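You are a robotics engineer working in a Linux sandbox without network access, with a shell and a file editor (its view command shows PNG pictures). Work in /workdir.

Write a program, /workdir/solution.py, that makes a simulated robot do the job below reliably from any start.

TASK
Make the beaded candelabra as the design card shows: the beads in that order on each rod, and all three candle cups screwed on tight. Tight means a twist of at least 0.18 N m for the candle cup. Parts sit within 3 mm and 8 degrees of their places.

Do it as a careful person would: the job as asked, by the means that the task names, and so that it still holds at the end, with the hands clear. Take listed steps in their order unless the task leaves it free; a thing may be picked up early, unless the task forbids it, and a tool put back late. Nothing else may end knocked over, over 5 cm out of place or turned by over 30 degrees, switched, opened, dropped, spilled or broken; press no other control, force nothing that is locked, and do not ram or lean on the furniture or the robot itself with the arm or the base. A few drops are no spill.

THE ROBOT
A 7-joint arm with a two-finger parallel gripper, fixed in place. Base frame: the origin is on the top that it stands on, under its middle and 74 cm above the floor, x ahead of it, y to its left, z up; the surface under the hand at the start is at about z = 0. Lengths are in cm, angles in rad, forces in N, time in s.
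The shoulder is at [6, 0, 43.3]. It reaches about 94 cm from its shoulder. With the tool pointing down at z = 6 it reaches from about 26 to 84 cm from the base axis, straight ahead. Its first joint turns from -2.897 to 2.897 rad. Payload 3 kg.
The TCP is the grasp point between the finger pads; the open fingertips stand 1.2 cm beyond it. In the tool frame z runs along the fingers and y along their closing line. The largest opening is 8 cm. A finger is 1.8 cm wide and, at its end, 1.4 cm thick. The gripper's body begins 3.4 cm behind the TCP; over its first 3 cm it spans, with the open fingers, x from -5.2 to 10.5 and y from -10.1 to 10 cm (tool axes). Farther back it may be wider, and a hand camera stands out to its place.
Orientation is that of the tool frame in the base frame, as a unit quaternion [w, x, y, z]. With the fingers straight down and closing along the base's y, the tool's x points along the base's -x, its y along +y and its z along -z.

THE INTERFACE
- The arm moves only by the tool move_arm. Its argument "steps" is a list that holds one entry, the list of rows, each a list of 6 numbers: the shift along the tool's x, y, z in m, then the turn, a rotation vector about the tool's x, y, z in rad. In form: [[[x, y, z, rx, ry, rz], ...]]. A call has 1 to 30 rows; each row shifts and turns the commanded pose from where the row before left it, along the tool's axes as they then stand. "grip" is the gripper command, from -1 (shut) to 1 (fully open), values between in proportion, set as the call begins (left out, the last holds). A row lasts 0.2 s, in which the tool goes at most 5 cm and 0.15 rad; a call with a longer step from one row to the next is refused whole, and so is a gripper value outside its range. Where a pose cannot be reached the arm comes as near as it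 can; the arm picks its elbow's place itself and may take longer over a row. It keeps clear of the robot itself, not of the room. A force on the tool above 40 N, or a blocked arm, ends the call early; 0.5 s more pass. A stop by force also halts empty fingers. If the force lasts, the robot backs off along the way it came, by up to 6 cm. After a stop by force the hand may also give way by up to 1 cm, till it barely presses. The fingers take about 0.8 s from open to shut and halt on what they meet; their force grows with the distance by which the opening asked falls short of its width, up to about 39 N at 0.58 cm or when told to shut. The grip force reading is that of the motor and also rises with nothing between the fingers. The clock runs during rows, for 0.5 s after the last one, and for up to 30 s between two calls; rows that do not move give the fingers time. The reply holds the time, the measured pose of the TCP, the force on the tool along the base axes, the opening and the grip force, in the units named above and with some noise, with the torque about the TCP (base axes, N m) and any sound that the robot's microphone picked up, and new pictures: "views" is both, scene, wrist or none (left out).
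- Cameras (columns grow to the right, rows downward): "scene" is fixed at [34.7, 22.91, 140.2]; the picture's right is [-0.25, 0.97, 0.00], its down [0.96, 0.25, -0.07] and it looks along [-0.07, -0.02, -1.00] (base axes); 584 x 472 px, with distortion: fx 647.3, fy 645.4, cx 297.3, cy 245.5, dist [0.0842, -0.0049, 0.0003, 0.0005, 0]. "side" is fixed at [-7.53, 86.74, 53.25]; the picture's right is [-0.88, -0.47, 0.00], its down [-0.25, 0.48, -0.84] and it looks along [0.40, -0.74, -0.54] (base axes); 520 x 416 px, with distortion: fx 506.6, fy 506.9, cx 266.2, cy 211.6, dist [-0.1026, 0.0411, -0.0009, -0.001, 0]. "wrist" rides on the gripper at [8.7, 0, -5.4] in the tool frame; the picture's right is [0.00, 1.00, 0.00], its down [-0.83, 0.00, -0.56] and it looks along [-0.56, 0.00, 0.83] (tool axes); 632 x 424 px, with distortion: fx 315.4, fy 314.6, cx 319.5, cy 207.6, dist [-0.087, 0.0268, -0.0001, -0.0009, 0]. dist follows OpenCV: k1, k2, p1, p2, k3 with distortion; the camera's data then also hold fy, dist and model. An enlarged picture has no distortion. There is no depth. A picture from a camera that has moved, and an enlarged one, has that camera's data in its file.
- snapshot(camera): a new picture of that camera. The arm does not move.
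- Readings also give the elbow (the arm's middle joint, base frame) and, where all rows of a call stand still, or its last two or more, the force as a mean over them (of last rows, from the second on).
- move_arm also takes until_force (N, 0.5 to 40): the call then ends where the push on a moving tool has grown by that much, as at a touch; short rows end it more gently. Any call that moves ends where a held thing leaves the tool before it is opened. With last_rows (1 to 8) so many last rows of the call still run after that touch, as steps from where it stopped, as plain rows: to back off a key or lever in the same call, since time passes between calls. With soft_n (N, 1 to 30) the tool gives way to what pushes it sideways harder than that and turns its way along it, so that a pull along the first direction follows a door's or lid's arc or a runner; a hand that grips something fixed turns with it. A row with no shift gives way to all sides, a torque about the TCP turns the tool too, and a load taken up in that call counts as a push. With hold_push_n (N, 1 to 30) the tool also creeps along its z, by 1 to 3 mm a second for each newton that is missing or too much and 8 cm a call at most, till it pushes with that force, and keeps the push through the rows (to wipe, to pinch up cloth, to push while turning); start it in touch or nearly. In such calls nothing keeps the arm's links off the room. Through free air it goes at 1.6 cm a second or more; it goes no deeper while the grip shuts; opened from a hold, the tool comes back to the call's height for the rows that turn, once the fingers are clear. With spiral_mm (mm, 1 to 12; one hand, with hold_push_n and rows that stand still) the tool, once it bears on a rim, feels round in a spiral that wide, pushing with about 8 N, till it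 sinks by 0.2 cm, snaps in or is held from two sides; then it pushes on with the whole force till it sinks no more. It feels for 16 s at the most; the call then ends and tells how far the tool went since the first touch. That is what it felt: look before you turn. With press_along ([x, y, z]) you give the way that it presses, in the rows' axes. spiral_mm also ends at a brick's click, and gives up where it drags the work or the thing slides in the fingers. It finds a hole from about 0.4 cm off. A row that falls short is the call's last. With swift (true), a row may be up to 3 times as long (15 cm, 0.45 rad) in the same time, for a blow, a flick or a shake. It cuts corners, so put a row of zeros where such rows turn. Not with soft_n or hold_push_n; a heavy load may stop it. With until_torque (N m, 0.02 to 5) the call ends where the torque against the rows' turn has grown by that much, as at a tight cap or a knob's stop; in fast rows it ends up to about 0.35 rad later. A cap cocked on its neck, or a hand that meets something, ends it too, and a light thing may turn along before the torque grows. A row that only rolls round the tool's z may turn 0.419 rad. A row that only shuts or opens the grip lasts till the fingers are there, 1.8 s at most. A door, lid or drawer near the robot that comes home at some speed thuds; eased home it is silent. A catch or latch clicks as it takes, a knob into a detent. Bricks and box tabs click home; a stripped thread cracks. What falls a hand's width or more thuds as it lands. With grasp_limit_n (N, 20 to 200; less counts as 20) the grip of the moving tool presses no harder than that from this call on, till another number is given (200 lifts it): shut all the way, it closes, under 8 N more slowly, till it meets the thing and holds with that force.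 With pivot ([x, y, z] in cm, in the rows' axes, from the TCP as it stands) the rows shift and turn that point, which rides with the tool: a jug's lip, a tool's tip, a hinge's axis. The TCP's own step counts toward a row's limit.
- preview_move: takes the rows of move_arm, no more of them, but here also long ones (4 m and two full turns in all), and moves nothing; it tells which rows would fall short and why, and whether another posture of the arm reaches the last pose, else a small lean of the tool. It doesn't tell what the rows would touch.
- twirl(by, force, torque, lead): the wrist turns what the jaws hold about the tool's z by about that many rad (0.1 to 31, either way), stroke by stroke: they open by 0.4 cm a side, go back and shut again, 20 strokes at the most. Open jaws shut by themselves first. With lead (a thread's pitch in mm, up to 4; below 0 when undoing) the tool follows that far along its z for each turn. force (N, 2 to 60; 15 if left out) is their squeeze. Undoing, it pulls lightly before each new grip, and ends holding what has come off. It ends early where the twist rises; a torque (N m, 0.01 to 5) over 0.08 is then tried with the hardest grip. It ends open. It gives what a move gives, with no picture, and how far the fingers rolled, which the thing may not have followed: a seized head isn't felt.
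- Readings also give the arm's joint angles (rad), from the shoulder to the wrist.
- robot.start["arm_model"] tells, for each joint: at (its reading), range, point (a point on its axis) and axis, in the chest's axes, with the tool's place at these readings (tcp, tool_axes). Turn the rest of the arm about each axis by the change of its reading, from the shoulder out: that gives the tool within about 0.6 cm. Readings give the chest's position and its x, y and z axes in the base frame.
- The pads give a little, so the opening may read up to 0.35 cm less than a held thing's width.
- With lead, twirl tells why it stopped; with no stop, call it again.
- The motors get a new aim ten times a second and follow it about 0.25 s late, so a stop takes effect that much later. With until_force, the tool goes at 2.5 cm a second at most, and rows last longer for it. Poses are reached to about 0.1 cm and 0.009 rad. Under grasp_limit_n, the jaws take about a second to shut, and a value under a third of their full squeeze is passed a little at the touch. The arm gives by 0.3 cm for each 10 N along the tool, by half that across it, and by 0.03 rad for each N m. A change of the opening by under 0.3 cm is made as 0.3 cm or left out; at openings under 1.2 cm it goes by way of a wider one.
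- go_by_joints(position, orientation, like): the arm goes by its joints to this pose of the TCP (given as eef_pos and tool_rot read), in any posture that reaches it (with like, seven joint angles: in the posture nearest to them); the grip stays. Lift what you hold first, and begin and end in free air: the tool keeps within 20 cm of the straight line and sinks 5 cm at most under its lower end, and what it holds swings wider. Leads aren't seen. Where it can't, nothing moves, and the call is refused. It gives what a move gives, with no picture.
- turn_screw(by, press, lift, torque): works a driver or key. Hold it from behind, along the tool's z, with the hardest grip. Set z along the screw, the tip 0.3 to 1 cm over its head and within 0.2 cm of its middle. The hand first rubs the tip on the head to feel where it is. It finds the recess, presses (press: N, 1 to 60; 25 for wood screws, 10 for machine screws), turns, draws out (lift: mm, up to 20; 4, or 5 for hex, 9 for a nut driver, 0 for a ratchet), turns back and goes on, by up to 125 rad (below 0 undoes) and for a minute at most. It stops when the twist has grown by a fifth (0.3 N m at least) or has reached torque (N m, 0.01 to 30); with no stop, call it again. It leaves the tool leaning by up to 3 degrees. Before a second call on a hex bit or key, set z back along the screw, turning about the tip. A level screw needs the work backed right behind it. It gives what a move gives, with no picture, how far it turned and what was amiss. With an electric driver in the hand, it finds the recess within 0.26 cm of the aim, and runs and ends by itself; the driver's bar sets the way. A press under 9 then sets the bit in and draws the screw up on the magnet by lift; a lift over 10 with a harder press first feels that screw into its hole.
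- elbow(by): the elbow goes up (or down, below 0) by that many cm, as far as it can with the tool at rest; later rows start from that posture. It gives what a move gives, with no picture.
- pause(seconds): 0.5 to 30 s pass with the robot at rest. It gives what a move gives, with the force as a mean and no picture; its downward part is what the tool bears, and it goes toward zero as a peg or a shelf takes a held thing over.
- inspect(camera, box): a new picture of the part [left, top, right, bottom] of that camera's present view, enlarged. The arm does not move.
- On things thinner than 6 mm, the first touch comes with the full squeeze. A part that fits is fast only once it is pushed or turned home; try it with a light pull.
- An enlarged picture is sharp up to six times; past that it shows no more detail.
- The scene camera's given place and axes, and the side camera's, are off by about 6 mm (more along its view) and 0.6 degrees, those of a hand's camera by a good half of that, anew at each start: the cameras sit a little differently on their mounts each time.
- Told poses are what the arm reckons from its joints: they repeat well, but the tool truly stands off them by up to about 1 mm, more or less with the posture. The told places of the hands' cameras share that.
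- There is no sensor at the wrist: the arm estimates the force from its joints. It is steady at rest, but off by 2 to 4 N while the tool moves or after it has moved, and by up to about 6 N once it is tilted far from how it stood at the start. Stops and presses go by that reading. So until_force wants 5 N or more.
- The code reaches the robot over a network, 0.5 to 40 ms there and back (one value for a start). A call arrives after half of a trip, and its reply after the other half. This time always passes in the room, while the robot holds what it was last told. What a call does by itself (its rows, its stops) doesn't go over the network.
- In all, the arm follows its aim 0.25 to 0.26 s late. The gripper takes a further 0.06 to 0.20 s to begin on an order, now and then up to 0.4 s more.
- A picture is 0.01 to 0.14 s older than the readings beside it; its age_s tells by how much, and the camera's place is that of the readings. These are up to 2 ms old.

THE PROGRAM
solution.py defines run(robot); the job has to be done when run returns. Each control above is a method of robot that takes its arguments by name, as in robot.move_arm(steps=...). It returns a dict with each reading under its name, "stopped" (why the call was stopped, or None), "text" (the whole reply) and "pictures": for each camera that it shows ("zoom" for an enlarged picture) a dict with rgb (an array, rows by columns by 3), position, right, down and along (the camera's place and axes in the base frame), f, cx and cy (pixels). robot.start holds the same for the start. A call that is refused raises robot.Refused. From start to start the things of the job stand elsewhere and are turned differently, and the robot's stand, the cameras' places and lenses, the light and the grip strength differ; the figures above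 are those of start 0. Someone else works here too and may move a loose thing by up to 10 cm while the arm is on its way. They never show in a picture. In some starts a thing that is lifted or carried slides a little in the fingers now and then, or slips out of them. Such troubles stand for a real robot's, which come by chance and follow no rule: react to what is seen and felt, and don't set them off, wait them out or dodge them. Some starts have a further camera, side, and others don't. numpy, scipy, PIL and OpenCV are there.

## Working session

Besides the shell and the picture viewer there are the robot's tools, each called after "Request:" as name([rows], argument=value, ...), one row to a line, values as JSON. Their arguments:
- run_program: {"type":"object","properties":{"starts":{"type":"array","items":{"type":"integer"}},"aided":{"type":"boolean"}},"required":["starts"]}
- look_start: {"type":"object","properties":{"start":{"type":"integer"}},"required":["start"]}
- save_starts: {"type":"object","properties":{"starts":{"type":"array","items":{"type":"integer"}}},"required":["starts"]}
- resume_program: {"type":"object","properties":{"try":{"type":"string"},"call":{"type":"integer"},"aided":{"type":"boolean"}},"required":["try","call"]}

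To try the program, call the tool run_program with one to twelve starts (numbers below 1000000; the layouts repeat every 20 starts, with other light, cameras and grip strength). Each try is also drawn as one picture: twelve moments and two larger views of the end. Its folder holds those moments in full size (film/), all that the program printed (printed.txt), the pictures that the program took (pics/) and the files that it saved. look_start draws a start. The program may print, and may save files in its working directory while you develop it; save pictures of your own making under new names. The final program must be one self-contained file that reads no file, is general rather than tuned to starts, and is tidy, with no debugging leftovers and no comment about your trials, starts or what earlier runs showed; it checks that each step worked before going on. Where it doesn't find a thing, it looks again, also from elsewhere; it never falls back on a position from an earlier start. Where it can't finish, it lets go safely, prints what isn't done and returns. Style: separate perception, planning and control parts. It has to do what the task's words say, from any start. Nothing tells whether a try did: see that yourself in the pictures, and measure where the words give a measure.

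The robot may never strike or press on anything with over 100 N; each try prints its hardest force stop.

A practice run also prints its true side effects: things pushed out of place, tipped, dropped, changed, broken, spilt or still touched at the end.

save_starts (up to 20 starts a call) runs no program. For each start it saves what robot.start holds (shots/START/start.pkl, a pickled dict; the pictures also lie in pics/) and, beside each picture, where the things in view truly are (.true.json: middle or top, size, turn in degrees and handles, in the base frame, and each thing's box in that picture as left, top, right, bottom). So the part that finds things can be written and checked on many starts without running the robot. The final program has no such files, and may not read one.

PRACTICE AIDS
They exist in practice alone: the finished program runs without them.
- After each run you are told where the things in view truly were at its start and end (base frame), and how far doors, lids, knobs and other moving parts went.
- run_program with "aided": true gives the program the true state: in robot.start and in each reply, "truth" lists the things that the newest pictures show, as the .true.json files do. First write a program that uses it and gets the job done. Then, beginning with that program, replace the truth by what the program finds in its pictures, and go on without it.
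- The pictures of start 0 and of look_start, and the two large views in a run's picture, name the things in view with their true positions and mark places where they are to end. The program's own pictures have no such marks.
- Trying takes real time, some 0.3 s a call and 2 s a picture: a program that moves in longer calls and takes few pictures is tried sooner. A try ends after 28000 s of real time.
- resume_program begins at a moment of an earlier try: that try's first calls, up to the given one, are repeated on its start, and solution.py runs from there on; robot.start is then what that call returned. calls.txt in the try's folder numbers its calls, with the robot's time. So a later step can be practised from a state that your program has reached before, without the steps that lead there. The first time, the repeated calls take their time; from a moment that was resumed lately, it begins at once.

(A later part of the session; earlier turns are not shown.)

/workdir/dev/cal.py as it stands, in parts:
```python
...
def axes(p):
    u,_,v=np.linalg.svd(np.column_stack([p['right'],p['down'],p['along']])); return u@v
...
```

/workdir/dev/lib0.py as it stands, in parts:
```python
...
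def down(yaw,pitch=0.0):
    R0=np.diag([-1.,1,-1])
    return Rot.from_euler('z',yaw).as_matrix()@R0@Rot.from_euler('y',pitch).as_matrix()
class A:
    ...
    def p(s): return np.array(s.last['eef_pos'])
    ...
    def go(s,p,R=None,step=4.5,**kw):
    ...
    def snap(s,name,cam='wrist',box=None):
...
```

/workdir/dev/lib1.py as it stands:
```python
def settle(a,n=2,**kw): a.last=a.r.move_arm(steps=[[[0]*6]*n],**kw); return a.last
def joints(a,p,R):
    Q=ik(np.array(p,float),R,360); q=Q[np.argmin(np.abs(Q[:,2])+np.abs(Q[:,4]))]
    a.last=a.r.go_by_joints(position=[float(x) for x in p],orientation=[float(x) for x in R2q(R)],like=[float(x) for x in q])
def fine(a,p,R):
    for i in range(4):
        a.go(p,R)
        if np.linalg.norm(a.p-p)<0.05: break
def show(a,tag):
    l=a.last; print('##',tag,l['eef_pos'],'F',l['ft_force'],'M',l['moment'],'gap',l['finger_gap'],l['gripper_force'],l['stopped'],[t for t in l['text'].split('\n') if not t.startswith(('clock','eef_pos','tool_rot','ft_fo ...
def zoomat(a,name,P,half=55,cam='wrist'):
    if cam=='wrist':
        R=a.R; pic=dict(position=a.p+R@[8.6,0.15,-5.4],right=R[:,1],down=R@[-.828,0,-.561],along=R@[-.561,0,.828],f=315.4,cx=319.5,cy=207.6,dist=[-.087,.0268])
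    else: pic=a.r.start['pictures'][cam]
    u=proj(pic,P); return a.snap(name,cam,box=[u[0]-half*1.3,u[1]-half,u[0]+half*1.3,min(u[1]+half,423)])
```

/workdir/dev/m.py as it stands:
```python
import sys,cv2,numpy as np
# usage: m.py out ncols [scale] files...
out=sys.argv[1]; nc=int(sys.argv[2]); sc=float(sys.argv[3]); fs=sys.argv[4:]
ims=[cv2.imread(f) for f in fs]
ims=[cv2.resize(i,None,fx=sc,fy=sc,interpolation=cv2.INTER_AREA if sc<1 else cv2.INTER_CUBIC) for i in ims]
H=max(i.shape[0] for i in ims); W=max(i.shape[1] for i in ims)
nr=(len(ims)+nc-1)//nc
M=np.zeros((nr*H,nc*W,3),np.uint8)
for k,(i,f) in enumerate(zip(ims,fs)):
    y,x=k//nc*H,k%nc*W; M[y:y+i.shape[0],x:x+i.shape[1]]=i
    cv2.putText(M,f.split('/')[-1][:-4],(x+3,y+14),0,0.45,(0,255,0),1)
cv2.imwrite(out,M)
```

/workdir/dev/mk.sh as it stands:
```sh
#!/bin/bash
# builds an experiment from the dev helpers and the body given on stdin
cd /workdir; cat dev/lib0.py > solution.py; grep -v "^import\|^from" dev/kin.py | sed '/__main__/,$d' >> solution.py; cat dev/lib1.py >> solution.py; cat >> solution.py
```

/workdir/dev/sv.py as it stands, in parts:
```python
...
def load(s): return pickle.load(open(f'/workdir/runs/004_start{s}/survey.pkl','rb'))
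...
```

View /workdir/tmp/a.png

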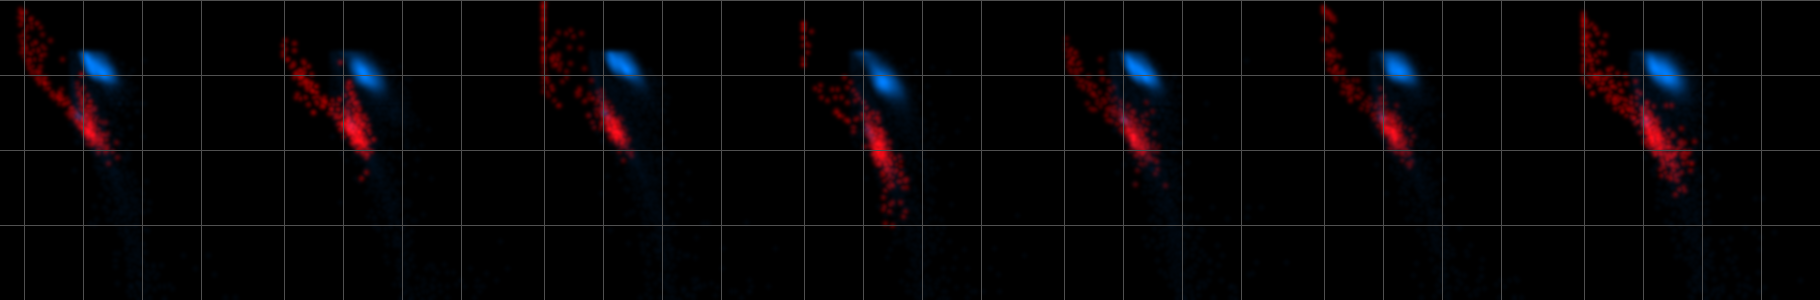

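```bash
mkdir -p /workdir/src; cd /workdir/src; cat > 00_head.py <<'E'
"""Builds the beaded candelabra: threads the beads on the three rods and screws the cups on.

Lengths are in cm and angles in rad, in the base frame unless a name says otherwise.
The file has four parts: the facts of the job, perception, planning and control.
"""
from dataclasses import dataclass

import cv2
import numpy as np
from scipy import ndimage
from scipy.optimize import least_squares
from scipy.spatial.transform import Rotation

UP = np.array([0.0, 0.0, 1.0])


def unit(v):
    v = np.asarray(v, float)
    return v / np.maximum(np.linalg.norm(v, axis=-1, keepdims=True), 1e-9)


def turn(vector):
    return Rotation.from_rotvec(vector).as_matrix()


def angle_between(a, b):
    return np.arccos(np.clip(np.sum(unit(a) * unit(b), -1), -1, 1))


def across(axis):
    """Two unit vectors at right angles to the axis and to each other."""
    first = unit(np.cross(axis, [0.377, 0.924, 0.061]))
    return first, np.cross(axis, first)


def spread_directions(count):
    """Unit vectors spread evenly over the sphere, the upper half first."""
    i = np.arange(count)
    z = 1 - 2 * i / (count - 1)
    r = np.sqrt(1 - z * z)
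    return np.column_stack([r * np.cos(2.39996 * i), r * np.sin(2.39996 * i), z])


E
cat > 10_facts.py <<'E'
# ======================================================================================
# The job: its parts and their sizes
# ======================================================================================

@dataclass(frozen=True)
class Shape:
    """A turned part. Heights run along its axis from its middle, where it is gripped."""
    radius: float       # where it is gripped
    below: float        # from the middle to the lower end
    above: float        # from the middle to the upper end
    outline: tuple      # (radius, height) points of its convex profile
    rings: tuple        # sharp circular edges: (radius, height, facing, weight)


def bead_shape(radius, half, flat):
    h = np.linspace(-half, half, 25)
    r = np.sqrt(radius ** 2 - (radius ** 2 - flat ** 2) * (h / half) ** 2)
    edges = ((0.27, half - 0.08, 0.7), (0.37, half, 0.4), (flat, half, 0.5))
    rings = tuple((a, s * b, s, w) for s in (1, -1) for a, b, w in edges)
    return Shape(radius, half, half, tuple(zip(r, h)), rings)


ROUND = bead_shape(1.5, 1.25, 0.83)
SHAPES = {
    "gold": bead_shape(1.15, 0.45, 0.93),
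    "purple": bead_shape(1.6, 0.55, 1.1),
    "blue": bead_shape(1.2, 1.3, 0.8),
    "teal": ROUND,
    "green": ROUND,
    "cup": Shape(1.3, 2.3, 1.1, ((2.3, -1.2), (2.3, -1.1), (1.3, 1.1)),
                 ((2.3, -1.1, 1, 1.0), (1.3, 1.1, 1, 1.0), (1.1, 1.1, 1, 1.0))),
}

E
cat > 20_views.py <<'E'

# ======================================================================================
# Perception
# ======================================================================================

class View:
    """A picture with the pose and lens of its camera."""

    def __init__(self, picture, mount=np.zeros(6)):
        u, _, v = np.linalg.svd(np.column_stack([picture[k] for k in ("right", "down", "along")]))
        self.origin = np.asarray(picture["position"], float) + u @ v @ mount[:3]
        self.axes = u @ v @ turn(mount[3:])
        self.focal = np.array([picture["f"], picture.get("fy", picture["f"])], float)
        self.centre = np.array([picture["cx"], picture["cy"]], float)
        self.dist = np.asarray(picture.get("dist", np.zeros(5)), float)
        self.rgb = np.ascontiguousarray(picture["rgb"])

    def depth(self, points):
        return (points - self.origin) @ self.axes[:, 2]

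    def project(self, points):
        local = (points - self.origin) @ self.axes
        flat = local[..., :2] / np.maximum(local[..., 2:], 0.5)
        if self.dist.any():
            r2 = np.sum(flat * flat, -1, keepdims=True)
            x, y = flat[..., :1], flat[..., 1:]
            k1, k2, p1, p2 = self.dist[:4]
            flat = flat * (1 + k1 * r2 + k2 * r2 * r2) + np.concatenate(
                [2 * p1 * x * y + p2 * (r2 + 2 * x * x), p1 * (r2 + 2 * y * y) + 2 * p2 * x * y], -1)
        return flat * self.focal + self.centre

    def local_rays(self, pixels):
        flat = (np.asarray(pixels, float).reshape(-1, 1, 2) - self.centre) / self.focal
        flat = cv2.undistortPointsIter(flat, np.eye(3), self.dist, None, None, (3, 20, 1e-7))[:, 0]
        return np.column_stack([flat, np.ones(len(flat))])

    def rays(self, pixels):
        return unit(self.local_rays(pixels) @ self.axes.T)


def sample(image, pixels, smooth=True):
    """The image's values at the pixels, zero outside."""
    flat = np.asarray(pixels, np.float32).reshape(-1, 2)
    rows = np.zeros((-(-len(flat) // 1024) * 1024, 2), np.float32)
    rows[:len(flat)] = flat
    values = cv2.remap(image, rows.reshape(-1, 1024, 2), None,
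                       cv2.INTER_LINEAR if smooth else cv2.INTER_NEAREST)
    return values.reshape(len(rows), -1)[:len(flat)].reshape(pixels.shape[:-1] + image.shape[2:])


def chroma(rgb):
    """Logarithms of red over green and of green over blue, which shading leaves alone."""
    log = np.log(cv2.GaussianBlur(rgb.astype(np.float32), (0, 0), 0.7) + 4)
    return log[..., 0] - log[..., 1], log[..., 1] - log[..., 2]


def ramp(value, low, high):
    return np.clip((value - low) / (high - low), 0, 1)


class Palette:
    """Tells the colours apart, with the camera's colour cast taken from the table top."""

    def __init__(self, images):
        rg, gb = np.concatenate([np.reshape(chroma(im[::3, ::3]), (2, -1)) for im in images], 1)
        wood = (rg > 0.18) & (rg < 0.5) & (gb > 0.3) & (gb < 0.8)
        self.cast = np.median(rg[wood]) - 0.32, np.median(gb[wood]) - 0.47

    def classes(self, rgb):
        """For each colour, how surely each pixel has it, from 0 to 1."""
        rg, gb = chroma(rgb)
        rg, gb = rg - 0.7 * self.cast[0], gb - 0.7 * self.cast[1]
        yellow = gb - 1.4 * rg
        gold = ramp(yellow, 0.14, 0.28) * ramp(rg, -0.16, -0.08)
        return {
            "gold": gold,
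            "cup": gold,
            "green": ramp(-rg, 0.08, 0.2) * ramp(gb + 0.35 * rg, 0.0, 0.15),
            "teal": ramp(-rg, 0.12, 0.25) * ramp(-gb - 0.35 * rg, -0.1, 0.05) * ramp(gb, -0.28, -0.15),
            "blue": ramp(-gb, 0.2, 0.35) * ramp(-rg - 0.12 * gb, -0.05, 0.05),
            "purple": ramp(-gb, 0.08, 0.2) * ramp(rg + 0.2 * gb, 0.0, 0.1),
            "wood": ramp(rg, 0.2, 0.25) * ramp(gb, 0.27, 0.33) * ramp(-yellow, -0.28, -0.14),
            "grey": ramp(-np.hypot(rg - 0.1, gb - 0.11), -0.24, -0.15),
        }


E
cat > 30_fit.py <<'E'
class Evidence:
    """The edges and the colour of a part in one enlarged picture."""

    def __init__(self, view, colour, near):
        self.view = view
        self.scale = view.focal[0] / view.depth(near)
        log = cv2.GaussianBlur(np.log(view.rgb.astype(np.float32) + 6), (0, 0), 1.3)
        dx, dy = (cv2.Sobel(log, -1, *order) / 8 for order in ((1, 0), (0, 1)))
        a, b = np.sum(dx * dx - dy * dy, -1), np.sum(2 * dx * dy, -1)
        energy = np.hypot(a, b) + 1e-12
        strength, way = np.sqrt(energy), np.arctan2(b, a) / 2
        grid = np.dstack(np.meshgrid(np.arange(a.shape[1]), np.arange(a.shape[0])))
        step = np.dstack([np.cos(way), np.sin(way)])
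        crest = (strength >= sample(strength, grid + step)) & (strength > sample(strength, grid - step))
        weight = crest * energy / (energy + (3 * np.median(strength) + 0.003) ** 2)
        self.edges = np.dstack([weight * a / energy, weight * b / energy]).astype(np.float32)
        self.colour = colour.astype(np.float32)
        self.levels = {}

    def level(self, blur):
        """Edge directions and colour, smoothed over `blur` cm."""
        if blur not in self.levels:
            sigma = max(blur * self.scale, 1.0)
            edges = cv2.GaussianBlur(self.edges, (0, 0), sigma) * sigma * 2.4
            edges /= np.maximum(np.linalg.norm(edges, axis=-1, keepdims=True), 1)
            self.levels[blur] = edges, cv2.GaussianBlur(self.colour, (0, 0), sigma)
        return self.levels[blur]

    def contours(self, shape, centres, axes, count):
        """Pixels, normals and weights of the outline (first `count` points) and of the rings."""
        eye = self.view.origin - centres
        reach = np.linalg.norm(eye, axis=-1, keepdims=True)
        sight, axis = (eye / reach)[:, None], axes[:, None]
        phase = (np.arange(count) + 0.5) * 2 * np.pi / count
        cos, sin = np.cos(phase)[:, None], np.sin(phase)[:, None]
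        first = unit(np.cross(self.view.axes[:, 1], sight))
        outward = cos * first + sin * np.cross(sight, first)
        normal = unit(outward + sight * shape.radius / reach[:, None])
        lean = np.sum(normal * axis, -1, keepdims=True)
        profile = np.array(shape.outline)
        table = np.linspace(-1, 1, 201)
        touch = profile[np.argmax(np.sqrt(1 - table ** 2)[:, None] * profile[:, 0]
                                  + table[:, None] * profile[:, 1], 1)]
        touch = touch[np.rint(lean[..., 0] * 100 + 100).astype(int)]
        points = [centres[:, None] + touch[..., :1] * unit(normal - lean * axis) + touch[..., 1:] * axis]
        tangents = [np.cross(sight, outward)]
        weights = [np.full(lean.shape[:2], 1.0 / count)]
        first, second = across(axis)
        radial = cos[::2] * first + sin[::2] * second
        for radius, height, facing, weight in shape.rings:
            middle = centres[:, None] + height * axis
            seen = facing * np.sum(unit(self.view.origin - middle) * axis, -1)
            points.append(middle + radius * radial)
            tangents.append(np.cross(axis, radial))
            weights.append(np.repeat(ramp(seen, 0.1, 0.3) * weight * 2 / count, radial.shape[1], 1))
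        points, tangents = np.concatenate(points, 1), np.concatenate(tangents, 1)
        pixels = self.view.project(points)
        along = unit(self.view.project(points + 0.01 * tangents) - pixels)
        normals = np.stack([along[..., 1], -along[..., 0]], -1)
        normals[:, :count] *= np.sign(np.sum(
            normals[:, :count] * (pixels[:, :count] - pixels[:, :count].mean(1, keepdims=True)), -1))[..., None]
        return pixels.astype(np.float32), normals.astype(np.float32), np.concatenate(weights, 1)

    def match(self, pixels, normals, weights, count, blur):
        edges, colour = self.level(blur)
        nx, ny = normals[..., 0], normals[..., 1]
        found = sample(edges, pixels)
        score = np.sum(weights * (found[..., 0] * (nx * nx - ny * ny) + found[..., 1] * 2 * nx * ny - 0.15), -1)
        rim, step = pixels[..., :count, :], normals[..., :count, :] * np.float32((0.05 + blur) * self.scale)
        return score + 0.6 * np.mean(sample(colour, rim - step) - sample(colour, rim + step), -1)

    def score(self, shape, centres, axes, blur, count=64):
        return self.match(*self.contours(shape, centres, axes, count), count, blur)

    def search(self, shape, centre, axes, span, count=32, blur=0.08):
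        """For each axis the best score over sideways shifts, and the ray to the part's middle."""
        pixels, normals, weights = self.contours(shape, np.tile(centre, (len(axes), 1)), axes, count)
        steps = np.arange(-span, span + 0.01, 0.1) * self.scale
        shifts = np.dstack(np.meshgrid(steps, steps)).reshape(-1, 2).astype(np.float32)
        scores = np.array([self.match(pixels + s, normals, weights, count, blur) for s in shifts])
        return scores.max(0), self.view.rays(self.view.project(centre) + shifts[scores.argmax(0)])


def refine_pose(shape, evidence, centre, axis, stages, rng):
    """Climbs the match of the contours by ever closer random trials."""
    pose = np.concatenate([centre, axis])
    sights = [unit(e.view.origin - centre) for e in evidence]
    spread = np.linalg.cholesky(np.linalg.inv(sum(np.eye(3) - 0.9 * np.outer(s, s) for s in sights) / len(sights)))
    for blur, rounds in stages:
        for size in np.geomspace(1.0, 0.3, rounds) * blur:
            trials = pose + np.hstack([rng.normal(0, 0.6 * size, (90, 3)) @ spread.T, rng.normal(0, size, (90, 3))])
            trials[0] = pose
            scores = np.mean([e.score(shape, trials[:, :3], unit(trials[:, 3:]), blur) for e in evidence], 0)
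            pose = trials[np.argsort(-scores)[:6]].mean(0)
            pose[3:] = unit(pose[3:])
    return scores.max(), pose[:3], pose[3:]


def fit_pose(kind, evidence, guess, axes, span):
    """The middle and the axis of a part, its match, and the match of the best other axis."""
    shape, rng = SHAPES[kind], np.random.default_rng(0)
    scores, rays = zip(*(e.search(shape, guess, axes, span) for e in evidence))
    scores, found = np.mean(scores, 0), []
    while len(found) < 4 and scores.max() > -1:
        best = np.argmax(scores)
        normal, target = 0.02 * np.eye(3), 0.02 * guess
        for e, ray in zip(evidence, rays):
            sideways = np.eye(3) - np.outer(ray[best], ray[best])
            normal, target = normal + sideways, target + sideways @ e.view.origin
        found.append(refine_pose(shape, evidence, np.linalg.solve(normal, target), axes[best],
                                 ((0.08, 4), (0.035, 4)), rng))
        scores[axis_gap(kind, axes, axes[best]) < 0.35] = -1
    found.sort(key=lambda f: -f[0])
    score, centre, axis = found[0]
    rival = max([f[0] for f in found if axis_gap(kind, f[2], axis) > 0.3], default=0.0)
    _, centre, axis = refine_pose(shape, evidence, centre, axis, ((0.035, 3), (0.015, 6)), rng)
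    return centre, axis, score, rival


def axis_gap(kind, a, b):
    """The angle between two axes; a bead is the same either way up."""
    angle = angle_between(a, b)
    return angle if kind == "cup" else np.minimum(angle, np.pi - angle)


E
cd ../dev; cat > S.py <<'E'
import glob,pickle,time,sys,os
for _f in sorted(glob.glob('/workdir/src/*.py')): exec(compile(open(_f).read(),_f,'exec'))
np.set_printoptions(precision=3,suppress=True,linewidth=170)
def draw(e,shape,c,a):
    im=e.view.rgb[:,:,::-1].copy(); p,n,w=e.contours(shape,c[None],a[None],64)
    for (x,y),k in zip(p[0],w[0]):
        if k>0.002: cv2.circle(im,(int(x*16),int(y*16)),20,(0,0,255),-1,cv2.LINE_AA,4)
    return im
def mont(ims,nc,sc=1,out='/workdir/tmp/a.png'):
    ims=[cv2.resize(i,None,fx=sc,fy=sc,interpolation=cv2.INTER_AREA) for i in ims]
    H=max(i.shape[0] for i in ims); W=max(i.shape[1] for i in ims); M=np.zeros(((len(ims)+nc-1)//nc*H,nc*W,3),np.uint8)
    for k,i in enumerate(ims): M[k//nc*H:k//nc*H+i.shape[0],k%nc*W:k%nc*W+i.shape[1]]=i if i.ndim==3 else i[...,None]
    cv2.imwrite(out,M)
def L(f): return pickle.load(open(f,'rb'))
E
cat > t1.py <<'E'
from S import *
x=L('mounts.pkl')[4]['x']; R='../runs/005_start4/'
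pal=Palette([v['rgb'] for v in L('../runs/004_start4/survey.pkl') if v['cam']=='wrist'])
ims=[]
for names,kind,dz in [(['cup0','cup1'],'cup',0),(['s_hand'],'gold',.85),(['s_over'],'gold',.85),(['t_hand'],'teal',.05),(['t_down'],'teal',.05),(['b_hand'],'blue',0),(['b_down'],'blue',0)]:
    P=[L(R+n+'.pkl') for n in names]; g=np.array([39.2,46.5,3.1]) if kind=='cup' else np.array(P[0]['eef_pos'])-[0,0,dz]
    t=time.time(); E=[Evidence(View(p,x),pal.classes(p['rgb'])[kind],g) for p in P]
    ax=spread_directions(500); c,a,s,r=fit_pose(kind,E,g,ax[:250],0.5)
    print(names,c-g,a,round(s,2),round(r,2),round(time.time()-t,1))
    ims+=[draw(e,SHAPES[kind],c,a) for e in E]
ims+=[(np.linalg.norm(E[0].edges,axis=-1)*255).astype(np.uint8)]
mont(ims,3)
E
python3 t1.py
```

```text
['cup0', 'cup1'] [-0.215 -0.311  0.097] [-0.034 -0.029  0.999] 1.7 0.0 0.6
['s_hand'] [0.066 0.086 0.087] [-0.015  0.004  1.   ] 2.27 1.47 0.4
['s_over'] [ 0.084 -0.027  0.093] [0.003 0.01  1.   ] 2.26 1.55 0.4
['t_hand'] [0.179 0.052 0.042] [0.005 0.01  1.   ] 1.78 1.38 0.4
['t_down'] [ 0.052 -0.091  0.06 ] [0.011 0.018 1.   ] 1.73 1.12 0.5
['b_hand'] [ 0.083  0.038 -0.065] [ 0.009 -0.009  1.   ] 1.81 0.98 0.4
['b_down'] [ 0.111 -0.115 -0.055] [-0.007  0.012  1.   ] 1.99 0.92 0.4
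```

View /workdir/tmp/a.png

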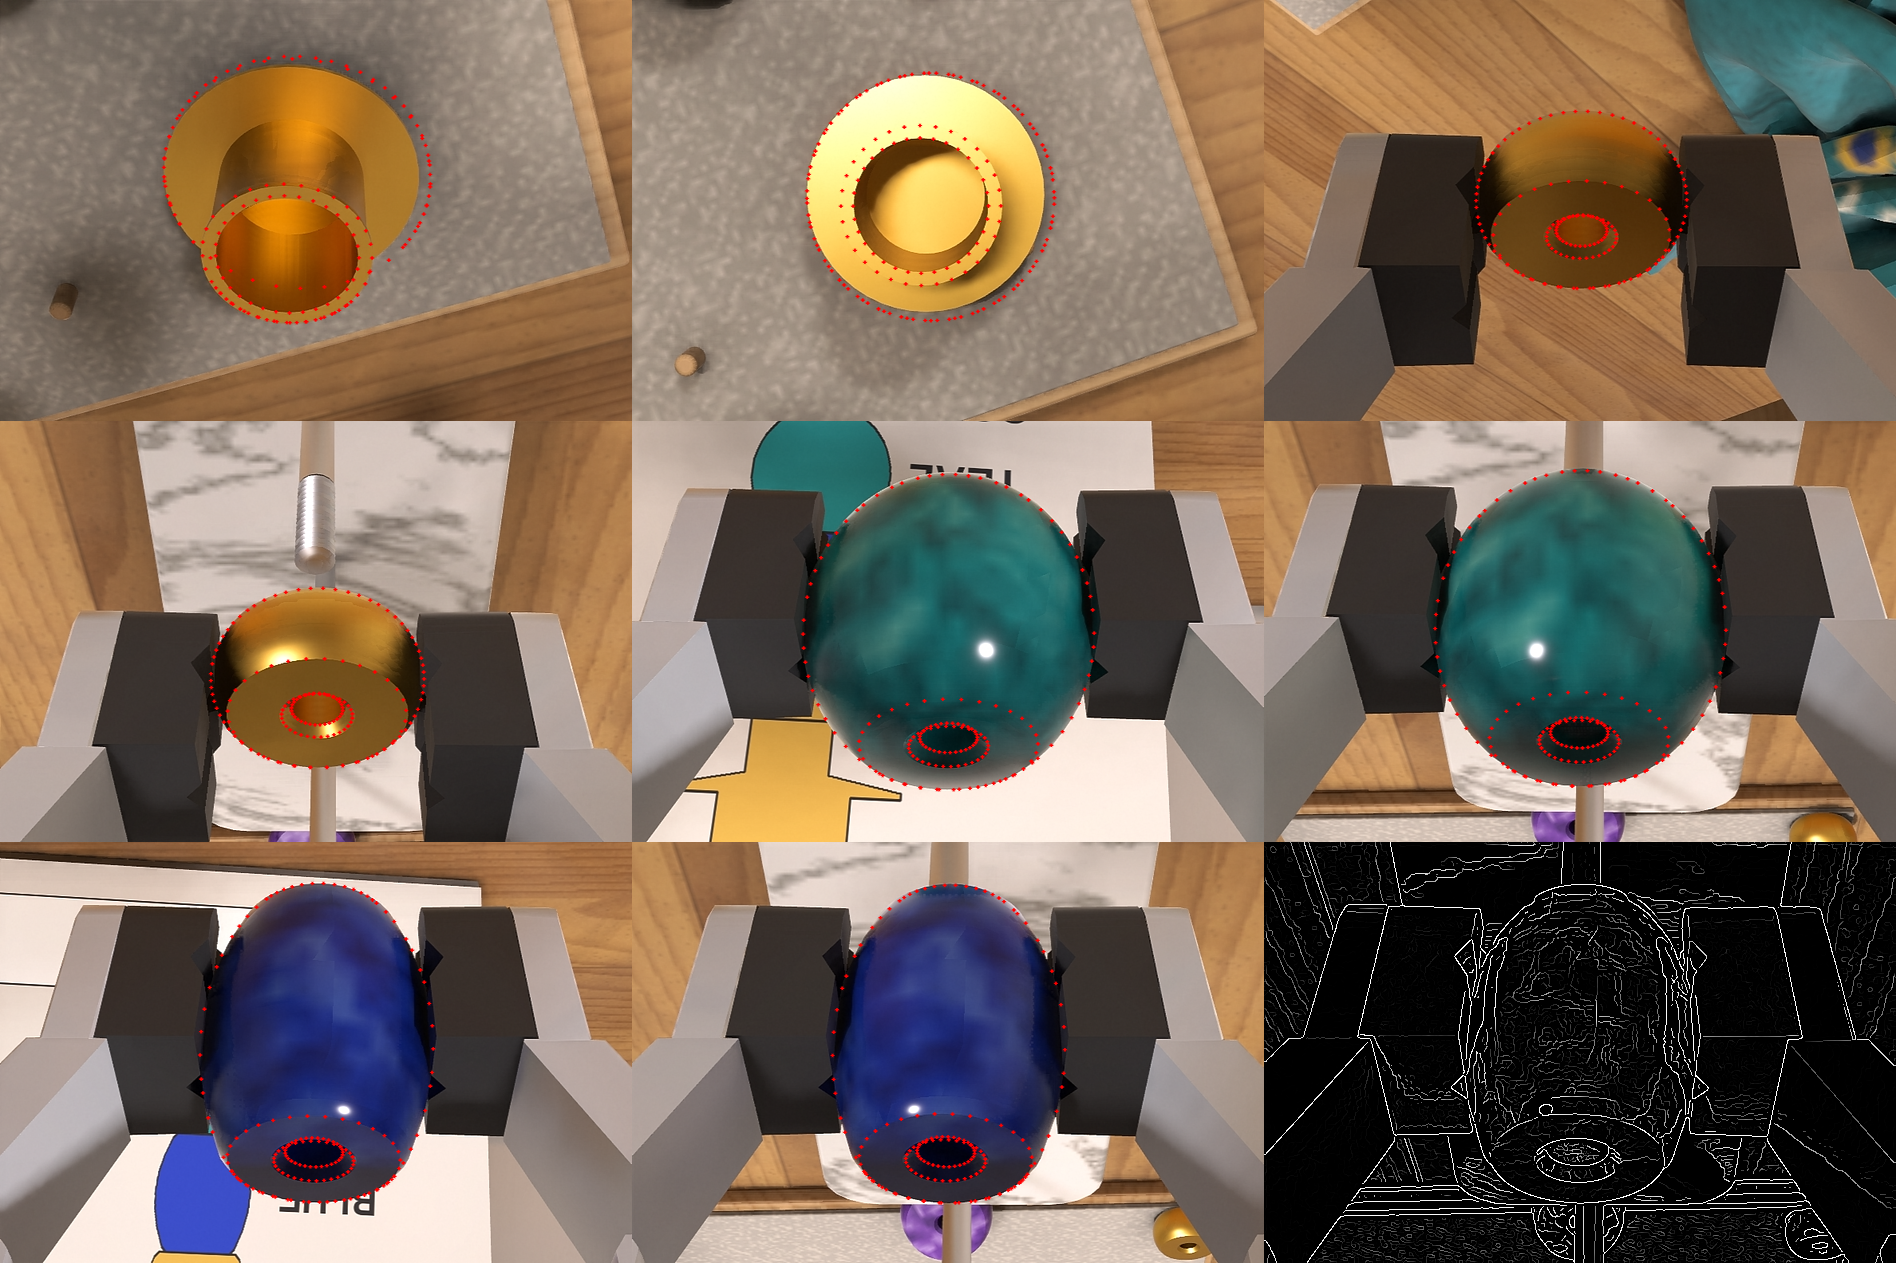

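```bash
cd /workdir; sed -n '56,70p' runs/005_start4/calls.txt | tr '\n' ';'; dev/mk.sh <<'E'
def run(robot):
    a=A(robot); rod=np.array([36.05,21.56,10.4]); settle(a)
    for name,c,h,yaw in [('u',[37.2,-11.1,1.25],.9,0.0)]:
        R=down(yaw); z=max(c[2],c[2]-h/2+1.3); g=np.array([c[0],c[1],z])
        a.go([a.p[0],a.p[1],24]); joints(a,[c[0],c[1],24],R); a.go(g+[0,0,2],R,grip=0.15); fine(a,g,R); show(a,'at')
        settle(a,1,grip=-1,grasp_limit_n=20); show(a,'shut'); a.go(g+[0,0,22],R)
        R=down(np.radians(-93)); t=rod+[0,0,h/2+z-c[2]]
        joints(a,[t[0],t[1],24],R); fine(a,t+[0,0,1],R)
        a.go(t-[0,0,0.8],R,step=0.2,until_force=8); show(a,'down')
        settle(a,1,grip=0.1); a.go(a.p+[0,0,10],R)
    R=down(0.3); g=np.array([38.98,46.2,3.4])
    joints(a,[38.98,46.2,22],R); a.go(g+[0,0,3],R,grip=0.3); fine(a,g,R); show(a,'at')
    settle(a,1,grip=-1); show(a,'shut'); a.go(g+[0,0,2],R,step=.5); a.go(g+[0,0,18],R); settle(a); show(a,'up'); zoomat(a,'c_hand',a.p-[0,0,.8],90)
    R=down(np.radians(-93)); joints(a,[rod[0],rod[1],22],R); fine(a,rod+[0,0,4],R); settle(a); zoomat(a,'c_over',a.p-[0,0,1.5],95); zoomat(a,'c_side0',rod+[0,0,2],32,'side')
    a.go(rod+[0,0,1.5],R,step=0.1,until_force=6); show(a,'down'); zoomat(a,'c_down',a.p-[0,0,1.5],95); zoomat(a,'c_side1',rod+[0,0,2],32,'side')
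    for i in range(3):
        a.last=robot.twirl(by=12,force=15,torque=0.25,lead=1.0); show(a,'twirl'); print(a.last['clock'],a.last['joint angles']); zoomat(a,'c_tw%d'%i,rod+[0,0,2],32,'side')
E
```

```text
56 65.2 s move_arm;57 66.5 s move_arm;58 67.4 s move_arm;59 67.5 s inspect;60 70.4 s move_arm;61 71.4 s move_arm;62 72.3 s move_arm;63 72.3 s inspect;64 75.9 s move_arm;65 75.9 s inspect;66 77.1 s move_arm;67 77.8 s move_arm;68 77.8 s inspect;69 78.9 s move_arm;70 84.0 s move_arm;
```

Request:
resume_program(try="runs/005_start4", call=68)

```text
start 4: the program crashed; ended at 126 s after 32 calls; force stops 0; side effects: candle cup0 is still touched; picture: runs/006_start4/film.png
truly, at the start (base frame, cm): candelabra base middle [35.6, 13.0, 7.5], turned -93.0 degrees; spacer bead middle [27.0, 46.1, 1.3], turned -8.0 degrees; round bead middle [40.8, 33.3, 2.1], turned -40.0 degrees; barrel bead middle [33.0, 48.8, 2.1], turned 170.0 degrees; spacer bead middle [35.7, 29.3, 0.5], turned 109.0 degrees; spacer bead middle [28.0, -20.7, 1.3], turned 155.0 degrees; round bead middle [22.3, -25.5, 1.4], turned -75.0 degrees; barrel bead middle [27.1, -13.7, 2.1], turned -126.0 degrees; spacer bead middle [37.2, -11.1, 1.3], turned 98.0 degrees; spacer bead middle [22.0, -12.0, 0.7], turned 171.0 degrees; round bead middle [21.4, 55.4, 1.5], turned -64.0 degrees; disc bead middle [34.2, -3.2, 1.1], turned 15.0 degrees; barrel bead middle [30.8, 33.5, 2.1], turned 161.0 degrees; disc bead middle [33.0, -16.6, 1.4], turned -110.0 degrees; round bead middle [32.4, 43.5, 2.1], turned -144.0 degrees; spacer bead middle [42.5, -4.8, 1.3], turned 33.0 degrees
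truly, at the end (base frame, cm): candelabra base middle [35.6, 13.0, 7.5], turned -93.0 degrees; spacer bead middle [36.0, 21.6, 3.1], turned -152.0 degrees; round bead middle [36.0, 21.5, 4.8], turned -137.0 degrees; barrel bead middle [33.0, 48.8, 2.1], turned 170.0 degrees; spacer bead middle [35.7, 29.3, 0.5], turned 109.0 degrees; spacer bead middle [28.0, -20.7, 1.3], turned 155.0 degrees; round bead middle [22.3, -25.5, 1.4], turned -75.0 degrees; barrel bead middle [27.1, -13.7, 2.1], turned -126.0 degrees; spacer bead middle [36.0, 21.5, 9.1], turned 6.0 degrees; spacer bead middle [22.0, -12.0, 0.7], turned 171.0 degrees; round bead middle [21.4, 55.4, 1.5], turned -64.0 degrees; disc bead middle [34.2, -3.2, 1.1], turned 15.0 degrees; barrel bead middle [36.0, 21.5, 7.3], turned 68.0 degrees; disc bead middle [33.0, -16.6, 1.4], turned -110.0 degrees; round bead middle [32.4, 43.5, 2.1], turned -144.0 degrees; spacer bead middle [42.5, -4.8, 1.3], turned 33.0 degrees
r [-0.0065  0.0031  0.0009] None [-0.4, 1.6, -0.3] [0.915, 0.836, 0.028, 2.014, -0.045, 0.291, 0.677] 110.4
go [38.98 46.2   3.4 ] -> [39.04, 46.19, 3.45] rot err [ 0.002   0.0003 -0.001 ] None [0.0, 1.2, 0.4] [0.927, 0.833, 0.017, 2.014, -0.051, 0.297, 0.686] 111.2
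go [38.98 46.2   3.4 ] -> [38.93, 46.12, 3.46] rot err [ 0.002   0.0003 -0.001 ] None [0.0, 0.7, 0.4] [0.927, 0.831, 0.017, 2.018, -0.051, 0.295, 0.686] 111.9
## at [38.93, 46.12, 3.46] F [0.0, 0.7, 0.4] M [-0.17, 0.14, -0.03] gap 5.16 0.0 None []
## shut [38.95, 46.19, 3.4] F [1.1, 1.1, 0.0] M [-0.18, 0.2, 0.02] gap 2.52 17.6 None ['mean force: [0.84, 1.08, 0.07]']
go [38.98 46.2   5.4 ] -> [38.96, 46.21, 5.39] rot err [ 0.002   0.0003 -0.001 ] None [0.9, 1.0, 0.4] [0.925, 0.78, 0.021, 2.044, -0.049, 0.319, 0.686] 115.5
go [38.98 46.2  21.4 ] -> [38.98, 46.09, 21.41] rot err [ 0.002   0.0003 -0.001 ] None [1.8, 0.6, -0.8] [0.904, 0.389, 0.045, 2.161, -0.033, 0.593, 0.674] 116.9
## up [38.98, 46.12, 21.39] F [1.7, 0.6, -0.5] M [-0.05, 0.24, -0.05] gap 2.52 17.5 None ['mean force: [1.67, 0.71, -0.57]']
go [36.05 21.56 14.4 ] -> [36.08, 21.6, 14.37] rot err [-0.0028  0.0029  0.0042] None [0.6, 0.9, 0.7] [-1.613, -0.351, 2.452, 2.709, 0.97, 0.267, 1.543] 122.8
go [36.05 21.56 14.4 ] -> [36.1, 21.6, 14.47] rot err [ 0.0014 -0.0015 -0.0043] None [0.3, 0.4, -0.2] [-1.599, -0.349, 2.435, 2.709, 0.946, 0.278, 1.555] 123.5
go [36.05 21.56 14.4 ] -> [36.03, 21.57, 14.33] rot err [ 0.0014 -0.0015  0.0057] None [0.9, 0.9, 0.5] [-1.604, -0.354, 2.44, 2.707, 0.958, 0.278, 1.555] 124.3
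go [36.05 21.56 14.4 ] -> [36.01, 21.55, 14.44] rot err [-0.0028  0.0029 -0.0043] None [1.5, 0.8, -0.6] [-1.609, -0.347, 2.449, 2.712, 0.969, 0.265, 1.536] 125.0
Traceback (most recent call last):
  File "solution.py", line 103, in run
    R=down(np.radians(-93)); joints(a,[rod[0],rod[1],22],R); fine(a,rod+[0,0,4],R); settle(a); zoomat(a,'c_over',a.p-[0,0,1.5],95); zoomat(a,'c_side0',rod+[0,0,2],32,'side')
                                                                                                                                    ~~~~~~^^^^^^^^^^^^^^^^^^^^^^^^^^^^^^^^^^^
  File "solution.py", line 88, in zoomat
    else: pic=a.r.start['pictures'][cam]
              ~~~~~~~~~~~~~~~~~~~~~^^^^^
KeyError: 'side'
```

```bash
cd /workdir; tail -2 runs/006_start4/calls.txt; sed -i "s/else: pic=a.r.start\['pictures'\]\[cam\]/else: pic=a.r.snapshot(camera=cam)['pictures'][cam]/" dev/lib1.py; dev/mk.sh <<'E'
def run(robot):
    a=A(robot); settle(a); rod=np.array([36.05,21.56,10.4]); R=down(np.radians(-93))
    zoomat(a,'c_side0',rod+[0,0,2],32,'side')
    a.go(rod+[0,0,1.5],R,step=0.1,until_force=6); show(a,'down'); zoomat(a,'c_down',a.p-[0,0,1.5],95); zoomat(a,'c_side1',rod+[0,0,2],32,'side')
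    for i in range(3):
        a.last=robot.twirl(by=12,force=15,torque=0.25,lead=1.0); show(a,'twirl'); print(a.last['clock'],a.last['joint angles']); zoomat(a,'c_tw%d'%i,rod+[0,0,2],32,'side')
    settle(a,1,grip=0.5); a.go(a.p+[0,0,12]); 
    for k,yaw in enumerate([-62,28,118,208]):
        joints(a,[12,55,24],down(np.radians(yaw+41))); settle(a); zoomat(a,'hand%d'%k,a.p+[0,0,12],185,'side')
E
```

```text
99 126.0 s move_arm
100 126.0 s inspect
```

Request:
resume_program(try="runs/006_start4", call=100)

```text
start 4: the program crashed; ended at 266 s after 22 calls; force stops 0; side effects: none; picture: runs/007_start4/film.png
truly, at the start (base frame, cm): candelabra base middle [35.6, 13.0, 7.5], turned -93.0 degrees; spacer bead middle [27.0, 46.1, 1.3], turned -8.0 degrees; round bead middle [40.8, 33.3, 2.1], turned -40.0 degrees; barrel bead middle [33.0, 48.8, 2.1], turned 170.0 degrees; spacer bead middle [35.7, 29.3, 0.5], turned 109.0 degrees; spacer bead middle [28.0, -20.7, 1.3], turned 155.0 degrees; round bead middle [22.3, -25.5, 1.4], turned -75.0 degrees; barrel bead middle [27.1, -13.7, 2.1], turned -126.0 degrees; spacer bead middle [37.2, -11.1, 1.3], turned 98.0 degrees; spacer bead middle [22.0, -12.0, 0.7], turned 171.0 degrees; round bead middle [21.4, 55.4, 1.5], turned -64.0 degrees; disc bead middle [34.2, -3.2, 1.1], turned 15.0 degrees; barrel bead middle [30.8, 33.5, 2.1], turned 161.0 degrees; disc bead middle [33.0, -16.6, 1.4], turned -110.0 degrees; round bead middle [32.4, 43.5, 2.1], turned -144.0 degrees; spacer bead middle [42.5, -4.8, 1.3], turned 33.0 degrees
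truly, at the end (base frame, cm): candelabra base middle [35.6, 13.1, 7.5], turned -93.0 degrees; round bead middle [36.0, 21.6, 4.7], turned -137.0 degrees; barrel bead middle [33.0, 48.8, 2.1], turned 170.0 degrees; spacer bead middle [35.7, 29.3, 0.5], turned 109.0 degrees; spacer bead middle [28.0, -20.7, 1.3], turned 155.0 degrees; round bead middle [22.3, -25.5, 1.4], turned -75.0 degrees; barrel bead middle [27.1, -13.7, 2.1], turned -126.0 degrees; spacer bead middle [36.0, 21.6, 9.0], turned 5.0 degrees; spacer bead middle [22.0, -12.0, 0.7], turned 171.0 degrees; round bead middle [21.4, 55.4, 1.5], turned -64.0 degrees; disc bead middle [34.2, -3.2, 1.1], turned 15.0 degrees; barrel bead middle [36.0, 21.5, 7.3], turned 68.0 degrees; disc bead middle [33.0, -16.6, 1.4], turned -110.0 degrees; round bead middle [32.4, 43.5, 2.1], turned -144.0 degrees; spacer bead middle [42.5, -4.8, 1.3], turned 33.0 degrees; candle cup middle [36.0, 21.5, 11.2], turned -77.0 degrees
24, 0.16] gap 2.49 21.2 stopped in row 21: the force on the tool changed by as much as was asked; the commanded pose now lies on the row's line, as far along as the tool got ["stopped in row 21: the force on the tool changed by as much as was asked; the commanded pose now lies on the row's line, as far along as the tool got"]
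## twirl [35.97, 21.55, 12.27] F [0.8, 1.3, 1.8] M [-0.06, 0.17, 0.11] gap 3.87 0.1 None ['mean force: [0.74, 1.33, 1.79]', 'fingers rolled: 12.008', 'strokes: 5']
182.1 [-1.117, -0.822, 2.068, 2.621, 1.503, 0.688, 0.7]
## twirl [35.99, 21.51, 12.11] F [1.3, 0.5, 0.1] M [-0.05, 0.11, 0.06] gap 3.84 0.1 None ['mean force: [1.18, 0.51, 0.08]', 'fingers rolled: 12.008', 'strokes: 5']
234.1 [-1.101, -0.855, 2.056, 2.62, 1.532, 0.721, 0.124]
## twirl [35.96, 21.52, 12.09] F [0.2, 0.1, -0.3] M [0.05, 0.1, 0.03] gap 3.87 0.1 the twist at the wrist rose to the torque asked for ['mean force: [-0.01, 0.08, -0.24]', 'fingers rolled: 1.1', 'strokes: 3', 'stopped: the twist at the wrist rose to the torque asked for']
258.1 [-1.134, -0.813, 2.079, 2.618, 1.51, 0.688, -1.431]
go [35.96 21.52 24.09] -> [35.94, 21.54, 24.11] rot err [0. 0. 0.] None [1.4, 0.1, -0.4] [-0.681, -0.735, 1.485, 2.733, 1.089, 0.85, -1.18] 260.2
Traceback (most recent call last):
  File "solution.py", line 98, in run
    joints(a,[12,55,24],down(np.radians(yaw+41))); settle(a); zoomat(a,'hand%d'%k,a.p+[0,0,12],185,'side')
                                                              ~~~~~~^^^^^^^^^^^^^^^^^^^^^^^^^^^^^^^^^^^^^^
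  File "solution.py", line 89, in zoomat
    u=proj(pic,P); return a.snap(name,cam,box=[u[0]-half*1.3,u[1]-half,u[0]+half*1.3,min(u[1]+half,423)])
                          ~~~~~~^^^^^^^^^^^^^^^^^^^^^^^^^^^^^^^^^^^^^^^^^^^^^^^^^^^^^^^^^^^^^^^^^^^^^^^^^
  File "solution.py", line 31, in snap
    r=s.r.snapshot(camera=cam) if box is None else s.r.inspect(camera=cam,box=[float(b) for b in box])
                                                   ~~~~~~~~~~~^^^^^^^^^^^^^^^^^^^^^^^^^^^^^^^^^^^^^^^^
Refused: -2.5114804682349927 is not a number from 0 to 520
```

```bash
cd /workdir; R=runs/007_start4; grep "^##" $R/printed.txt | cut -c1-120 | head -1; cat $R/calls.txt | tail -22 | tr '\n' ';'; python3 dev/m.py tmp/a.png 4 0.8 runs/006_start4/c_{hand,over}.png $R/c_{down,side0,side1,tw0,tw1,tw2}.png
```

```text
## down [35.97, 21.47, 12.48] F [0.6, 0.9, -3.4] M [-0.04, 0.24, 0.16] gap 2.49 21.2 stopped in row 21: the force on the
100 126.7 s inspect;101 127.6 s move_arm;102 127.6 s snapshot;103 127.7 s inspect;104 132.4 s move_arm;105 132.4 s inspect;106 132.4 s snapshot;107 132.4 s inspect;108 182.1 s twirl;109 182.1 s snapshot;110 182.1 s inspect;111 234.1 s twirl;112 234.1 s snapshot;113 234.1 s inspect;114 258.1 s twirl;115 258.1 s snapshot;116 258.1 s inspect;117 259.1 s move_arm;118 260.2 s move_arm;119 265.0 s go_by_joints;120 265.9 s move_arm;121 265.9 s snapshot;
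```

View /workdir/tmp/a.png

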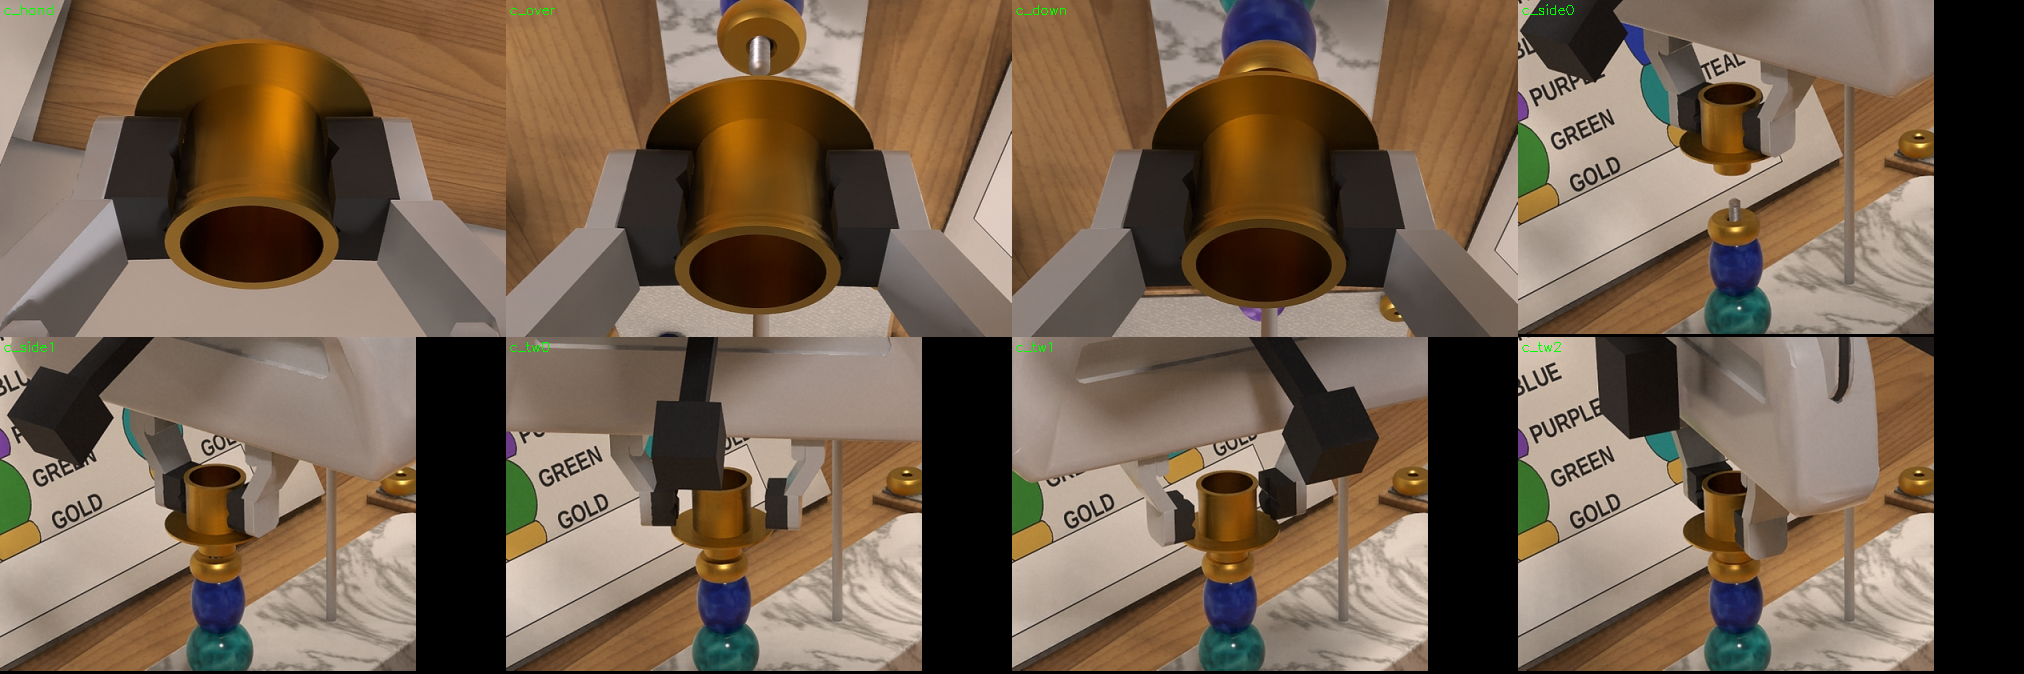

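```bash
cd /workdir; dev/mk.sh <<'E'
def run(robot):
    a=A(robot); settle(a)
    def roll(d,n,tag):
        out=[]
        for i in range(n):
            a.last=robot.move_arm(steps=[[[0,0,0,0,0,d],[0]*6,[0]*6]]); out.append((round(a.last['joint angles'][6],2),a.last['moment'][2]))
            if 'sound' in a.last['text'] or 'crack' in a.last['text'] or a.last['stopped']: show(a,'!!')
        print('@@',tag,' '.join('%g:%g'%o for o in out))
    roll(.05,4,'free+'); roll(-.05,4,'free-')
    settle(a,1,grip=-1,grasp_limit_n=200); show(a,'shut')
    roll(-.03,10,'undo'); roll(.03,22,'tighten'); roll(.1,10,'more')
    settle(a,1,grip=0.5); a.go(a.p+[0,0,12]); 
    for k,yaw in enumerate([-62,28,118,208]):
        joints(a,[18,48,24],down(np.radians(yaw+34))); settle(a); a.snap('hand%d'%k,'side',box=[0,0,400,320])
E
```

```text
(no output)
```

Request:
resume_program(try="runs/007_start4", call=116)

```text
start 4: the program ran to its end; ended at 335 s after 66 calls; force stops 0; side effects: none; picture: runs/008_start4/film.png
truly, at the start (base frame, cm): candelabra base middle [35.6, 13.0, 7.5], turned -93.0 degrees; spacer bead middle [27.0, 46.1, 1.3], turned -8.0 degrees; round bead middle [40.8, 33.3, 2.1], turned -40.0 degrees; barrel bead middle [33.0, 48.8, 2.1], turned 170.0 degrees; spacer bead middle [35.7, 29.3, 0.5], turned 109.0 degrees; spacer bead middle [28.0, -20.7, 1.3], turned 155.0 degrees; round bead middle [22.3, -25.5, 1.4], turned -75.0 degrees; barrel bead middle [27.1, -13.7, 2.1], turned -126.0 degrees; spacer bead middle [37.2, -11.1, 1.3], turned 98.0 degrees; spacer bead middle [22.0, -12.0, 0.7], turned 171.0 degrees; round bead middle [21.4, 55.4, 1.5], turned -64.0 degrees; disc bead middle [34.2, -3.2, 1.1], turned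 15.0 degrees; barrel bead middle [30.8, 33.5, 2.1], turned 161.0 degrees; disc bead middle [33.0, -16.6, 1.4], turned -110.0 degrees; round bead middle [32.4, 43.5, 2.1], turned -144.0 degrees; spacer bead middle [42.5, -4.8, 1.3], turned 33.0 degrees
truly, at the end (base frame, cm): candelabra base middle [35.6, 13.1, 7.5], turned -93.0 degrees; spacer bead middle [36.1, 21.6, 3.0], turned -153.0 degrees; round bead middle [36.1, 21.6, 4.7], turned -138.0 degrees; barrel bead middle [33.0, 48.8, 2.1], turned 170.0 degrees; spacer bead middle [35.7, 29.3, 0.5], turned 109.0 degrees; spacer bead middle [28.0, -20.7, 1.3], turned 155.0 degrees; round bead middle [22.3, -25.5, 1.4], turned -75.0 degrees; barrel bead middle [27.1, -13.7, 2.1], turned -126.0 degrees; spacer bead middle [36.1, 21.6, 9.0], turned 4.0 degrees; spacer bead middle [22.0, -12.0, 0.7], turned 171.0 degrees; round bead middle [21.4, 55.4, 1.5], turned -64.0 degrees; disc bead middle [34.2, -3.2, 1.1], turned 15.0 degrees; barrel bead middle [36.1, 21.5, 7.3], turned 67.0 degrees; disc bead middle [33.0, -16.6, 1.4], turned -110.0 degrees; round bead middle [32.4, 43.5, 2.1], turned -144.0 degrees; spacer bead middle [42.5, -4.8, 1.3], turned 33.0 degrees
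@@ free+ -1.38:0.05 -1.33:0.04 -1.29:0.04 -1.23:0.02
@@ free- -1.28:0 -1.33:0 -1.38:0 -1.43:-0.01
## shut [35.97, 21.54, 12.05] F [0.3, 1.1, 3.0] M [0.05, -0.21, -0.01] gap 2.49 35.3 None ['mean force: [1.12, 0.71, 1.11]']
@@ undo -1.46:-0.15 -1.49:-0.27 -1.52:-0.36 -1.55:0.08 -1.58:-0.28 -1.61:-0.01 -1.64:-0.18 -1.67:-0.19 -1.7:-0.02 -1.73:0.03
@@ tighten -1.7:0.17 -1.68:0.01 -1.64:-0.14 -1.61:0.02 -1.59:0.24 -1.55:0.07 -1.53:0.25 -1.5:0.11 -1.47:0.15 -1.44:0.39 -1.41:0.24 -1.38:0.11 -1.35:0.22 -1.32:0.32 -1.29:0.44 -1.26:0.38 -1.23:0.25 -1.21:0.13 -1.17:0.25 -1.15:0.48 -1.12:0.14 -1.08:0.22
@@ more -0.99:0.53 -0.89:0.42 -0.79:0.52 -0.69:0.44 -0.59:0.45 -0.48:0.33 -0.39:0.45 -0.29:0.6 -0.19:0.36 -0.09:0.28
go [36.03 21.55 24.06] -> [35.96, 21.53, 24.06] rot err [-0.002   0.0003  0.002 ] None [1.0, 1.6, -0.4] [-0.684, -0.764, 1.492, 2.731, 1.114, 0.871, 0.166] 318.9
```

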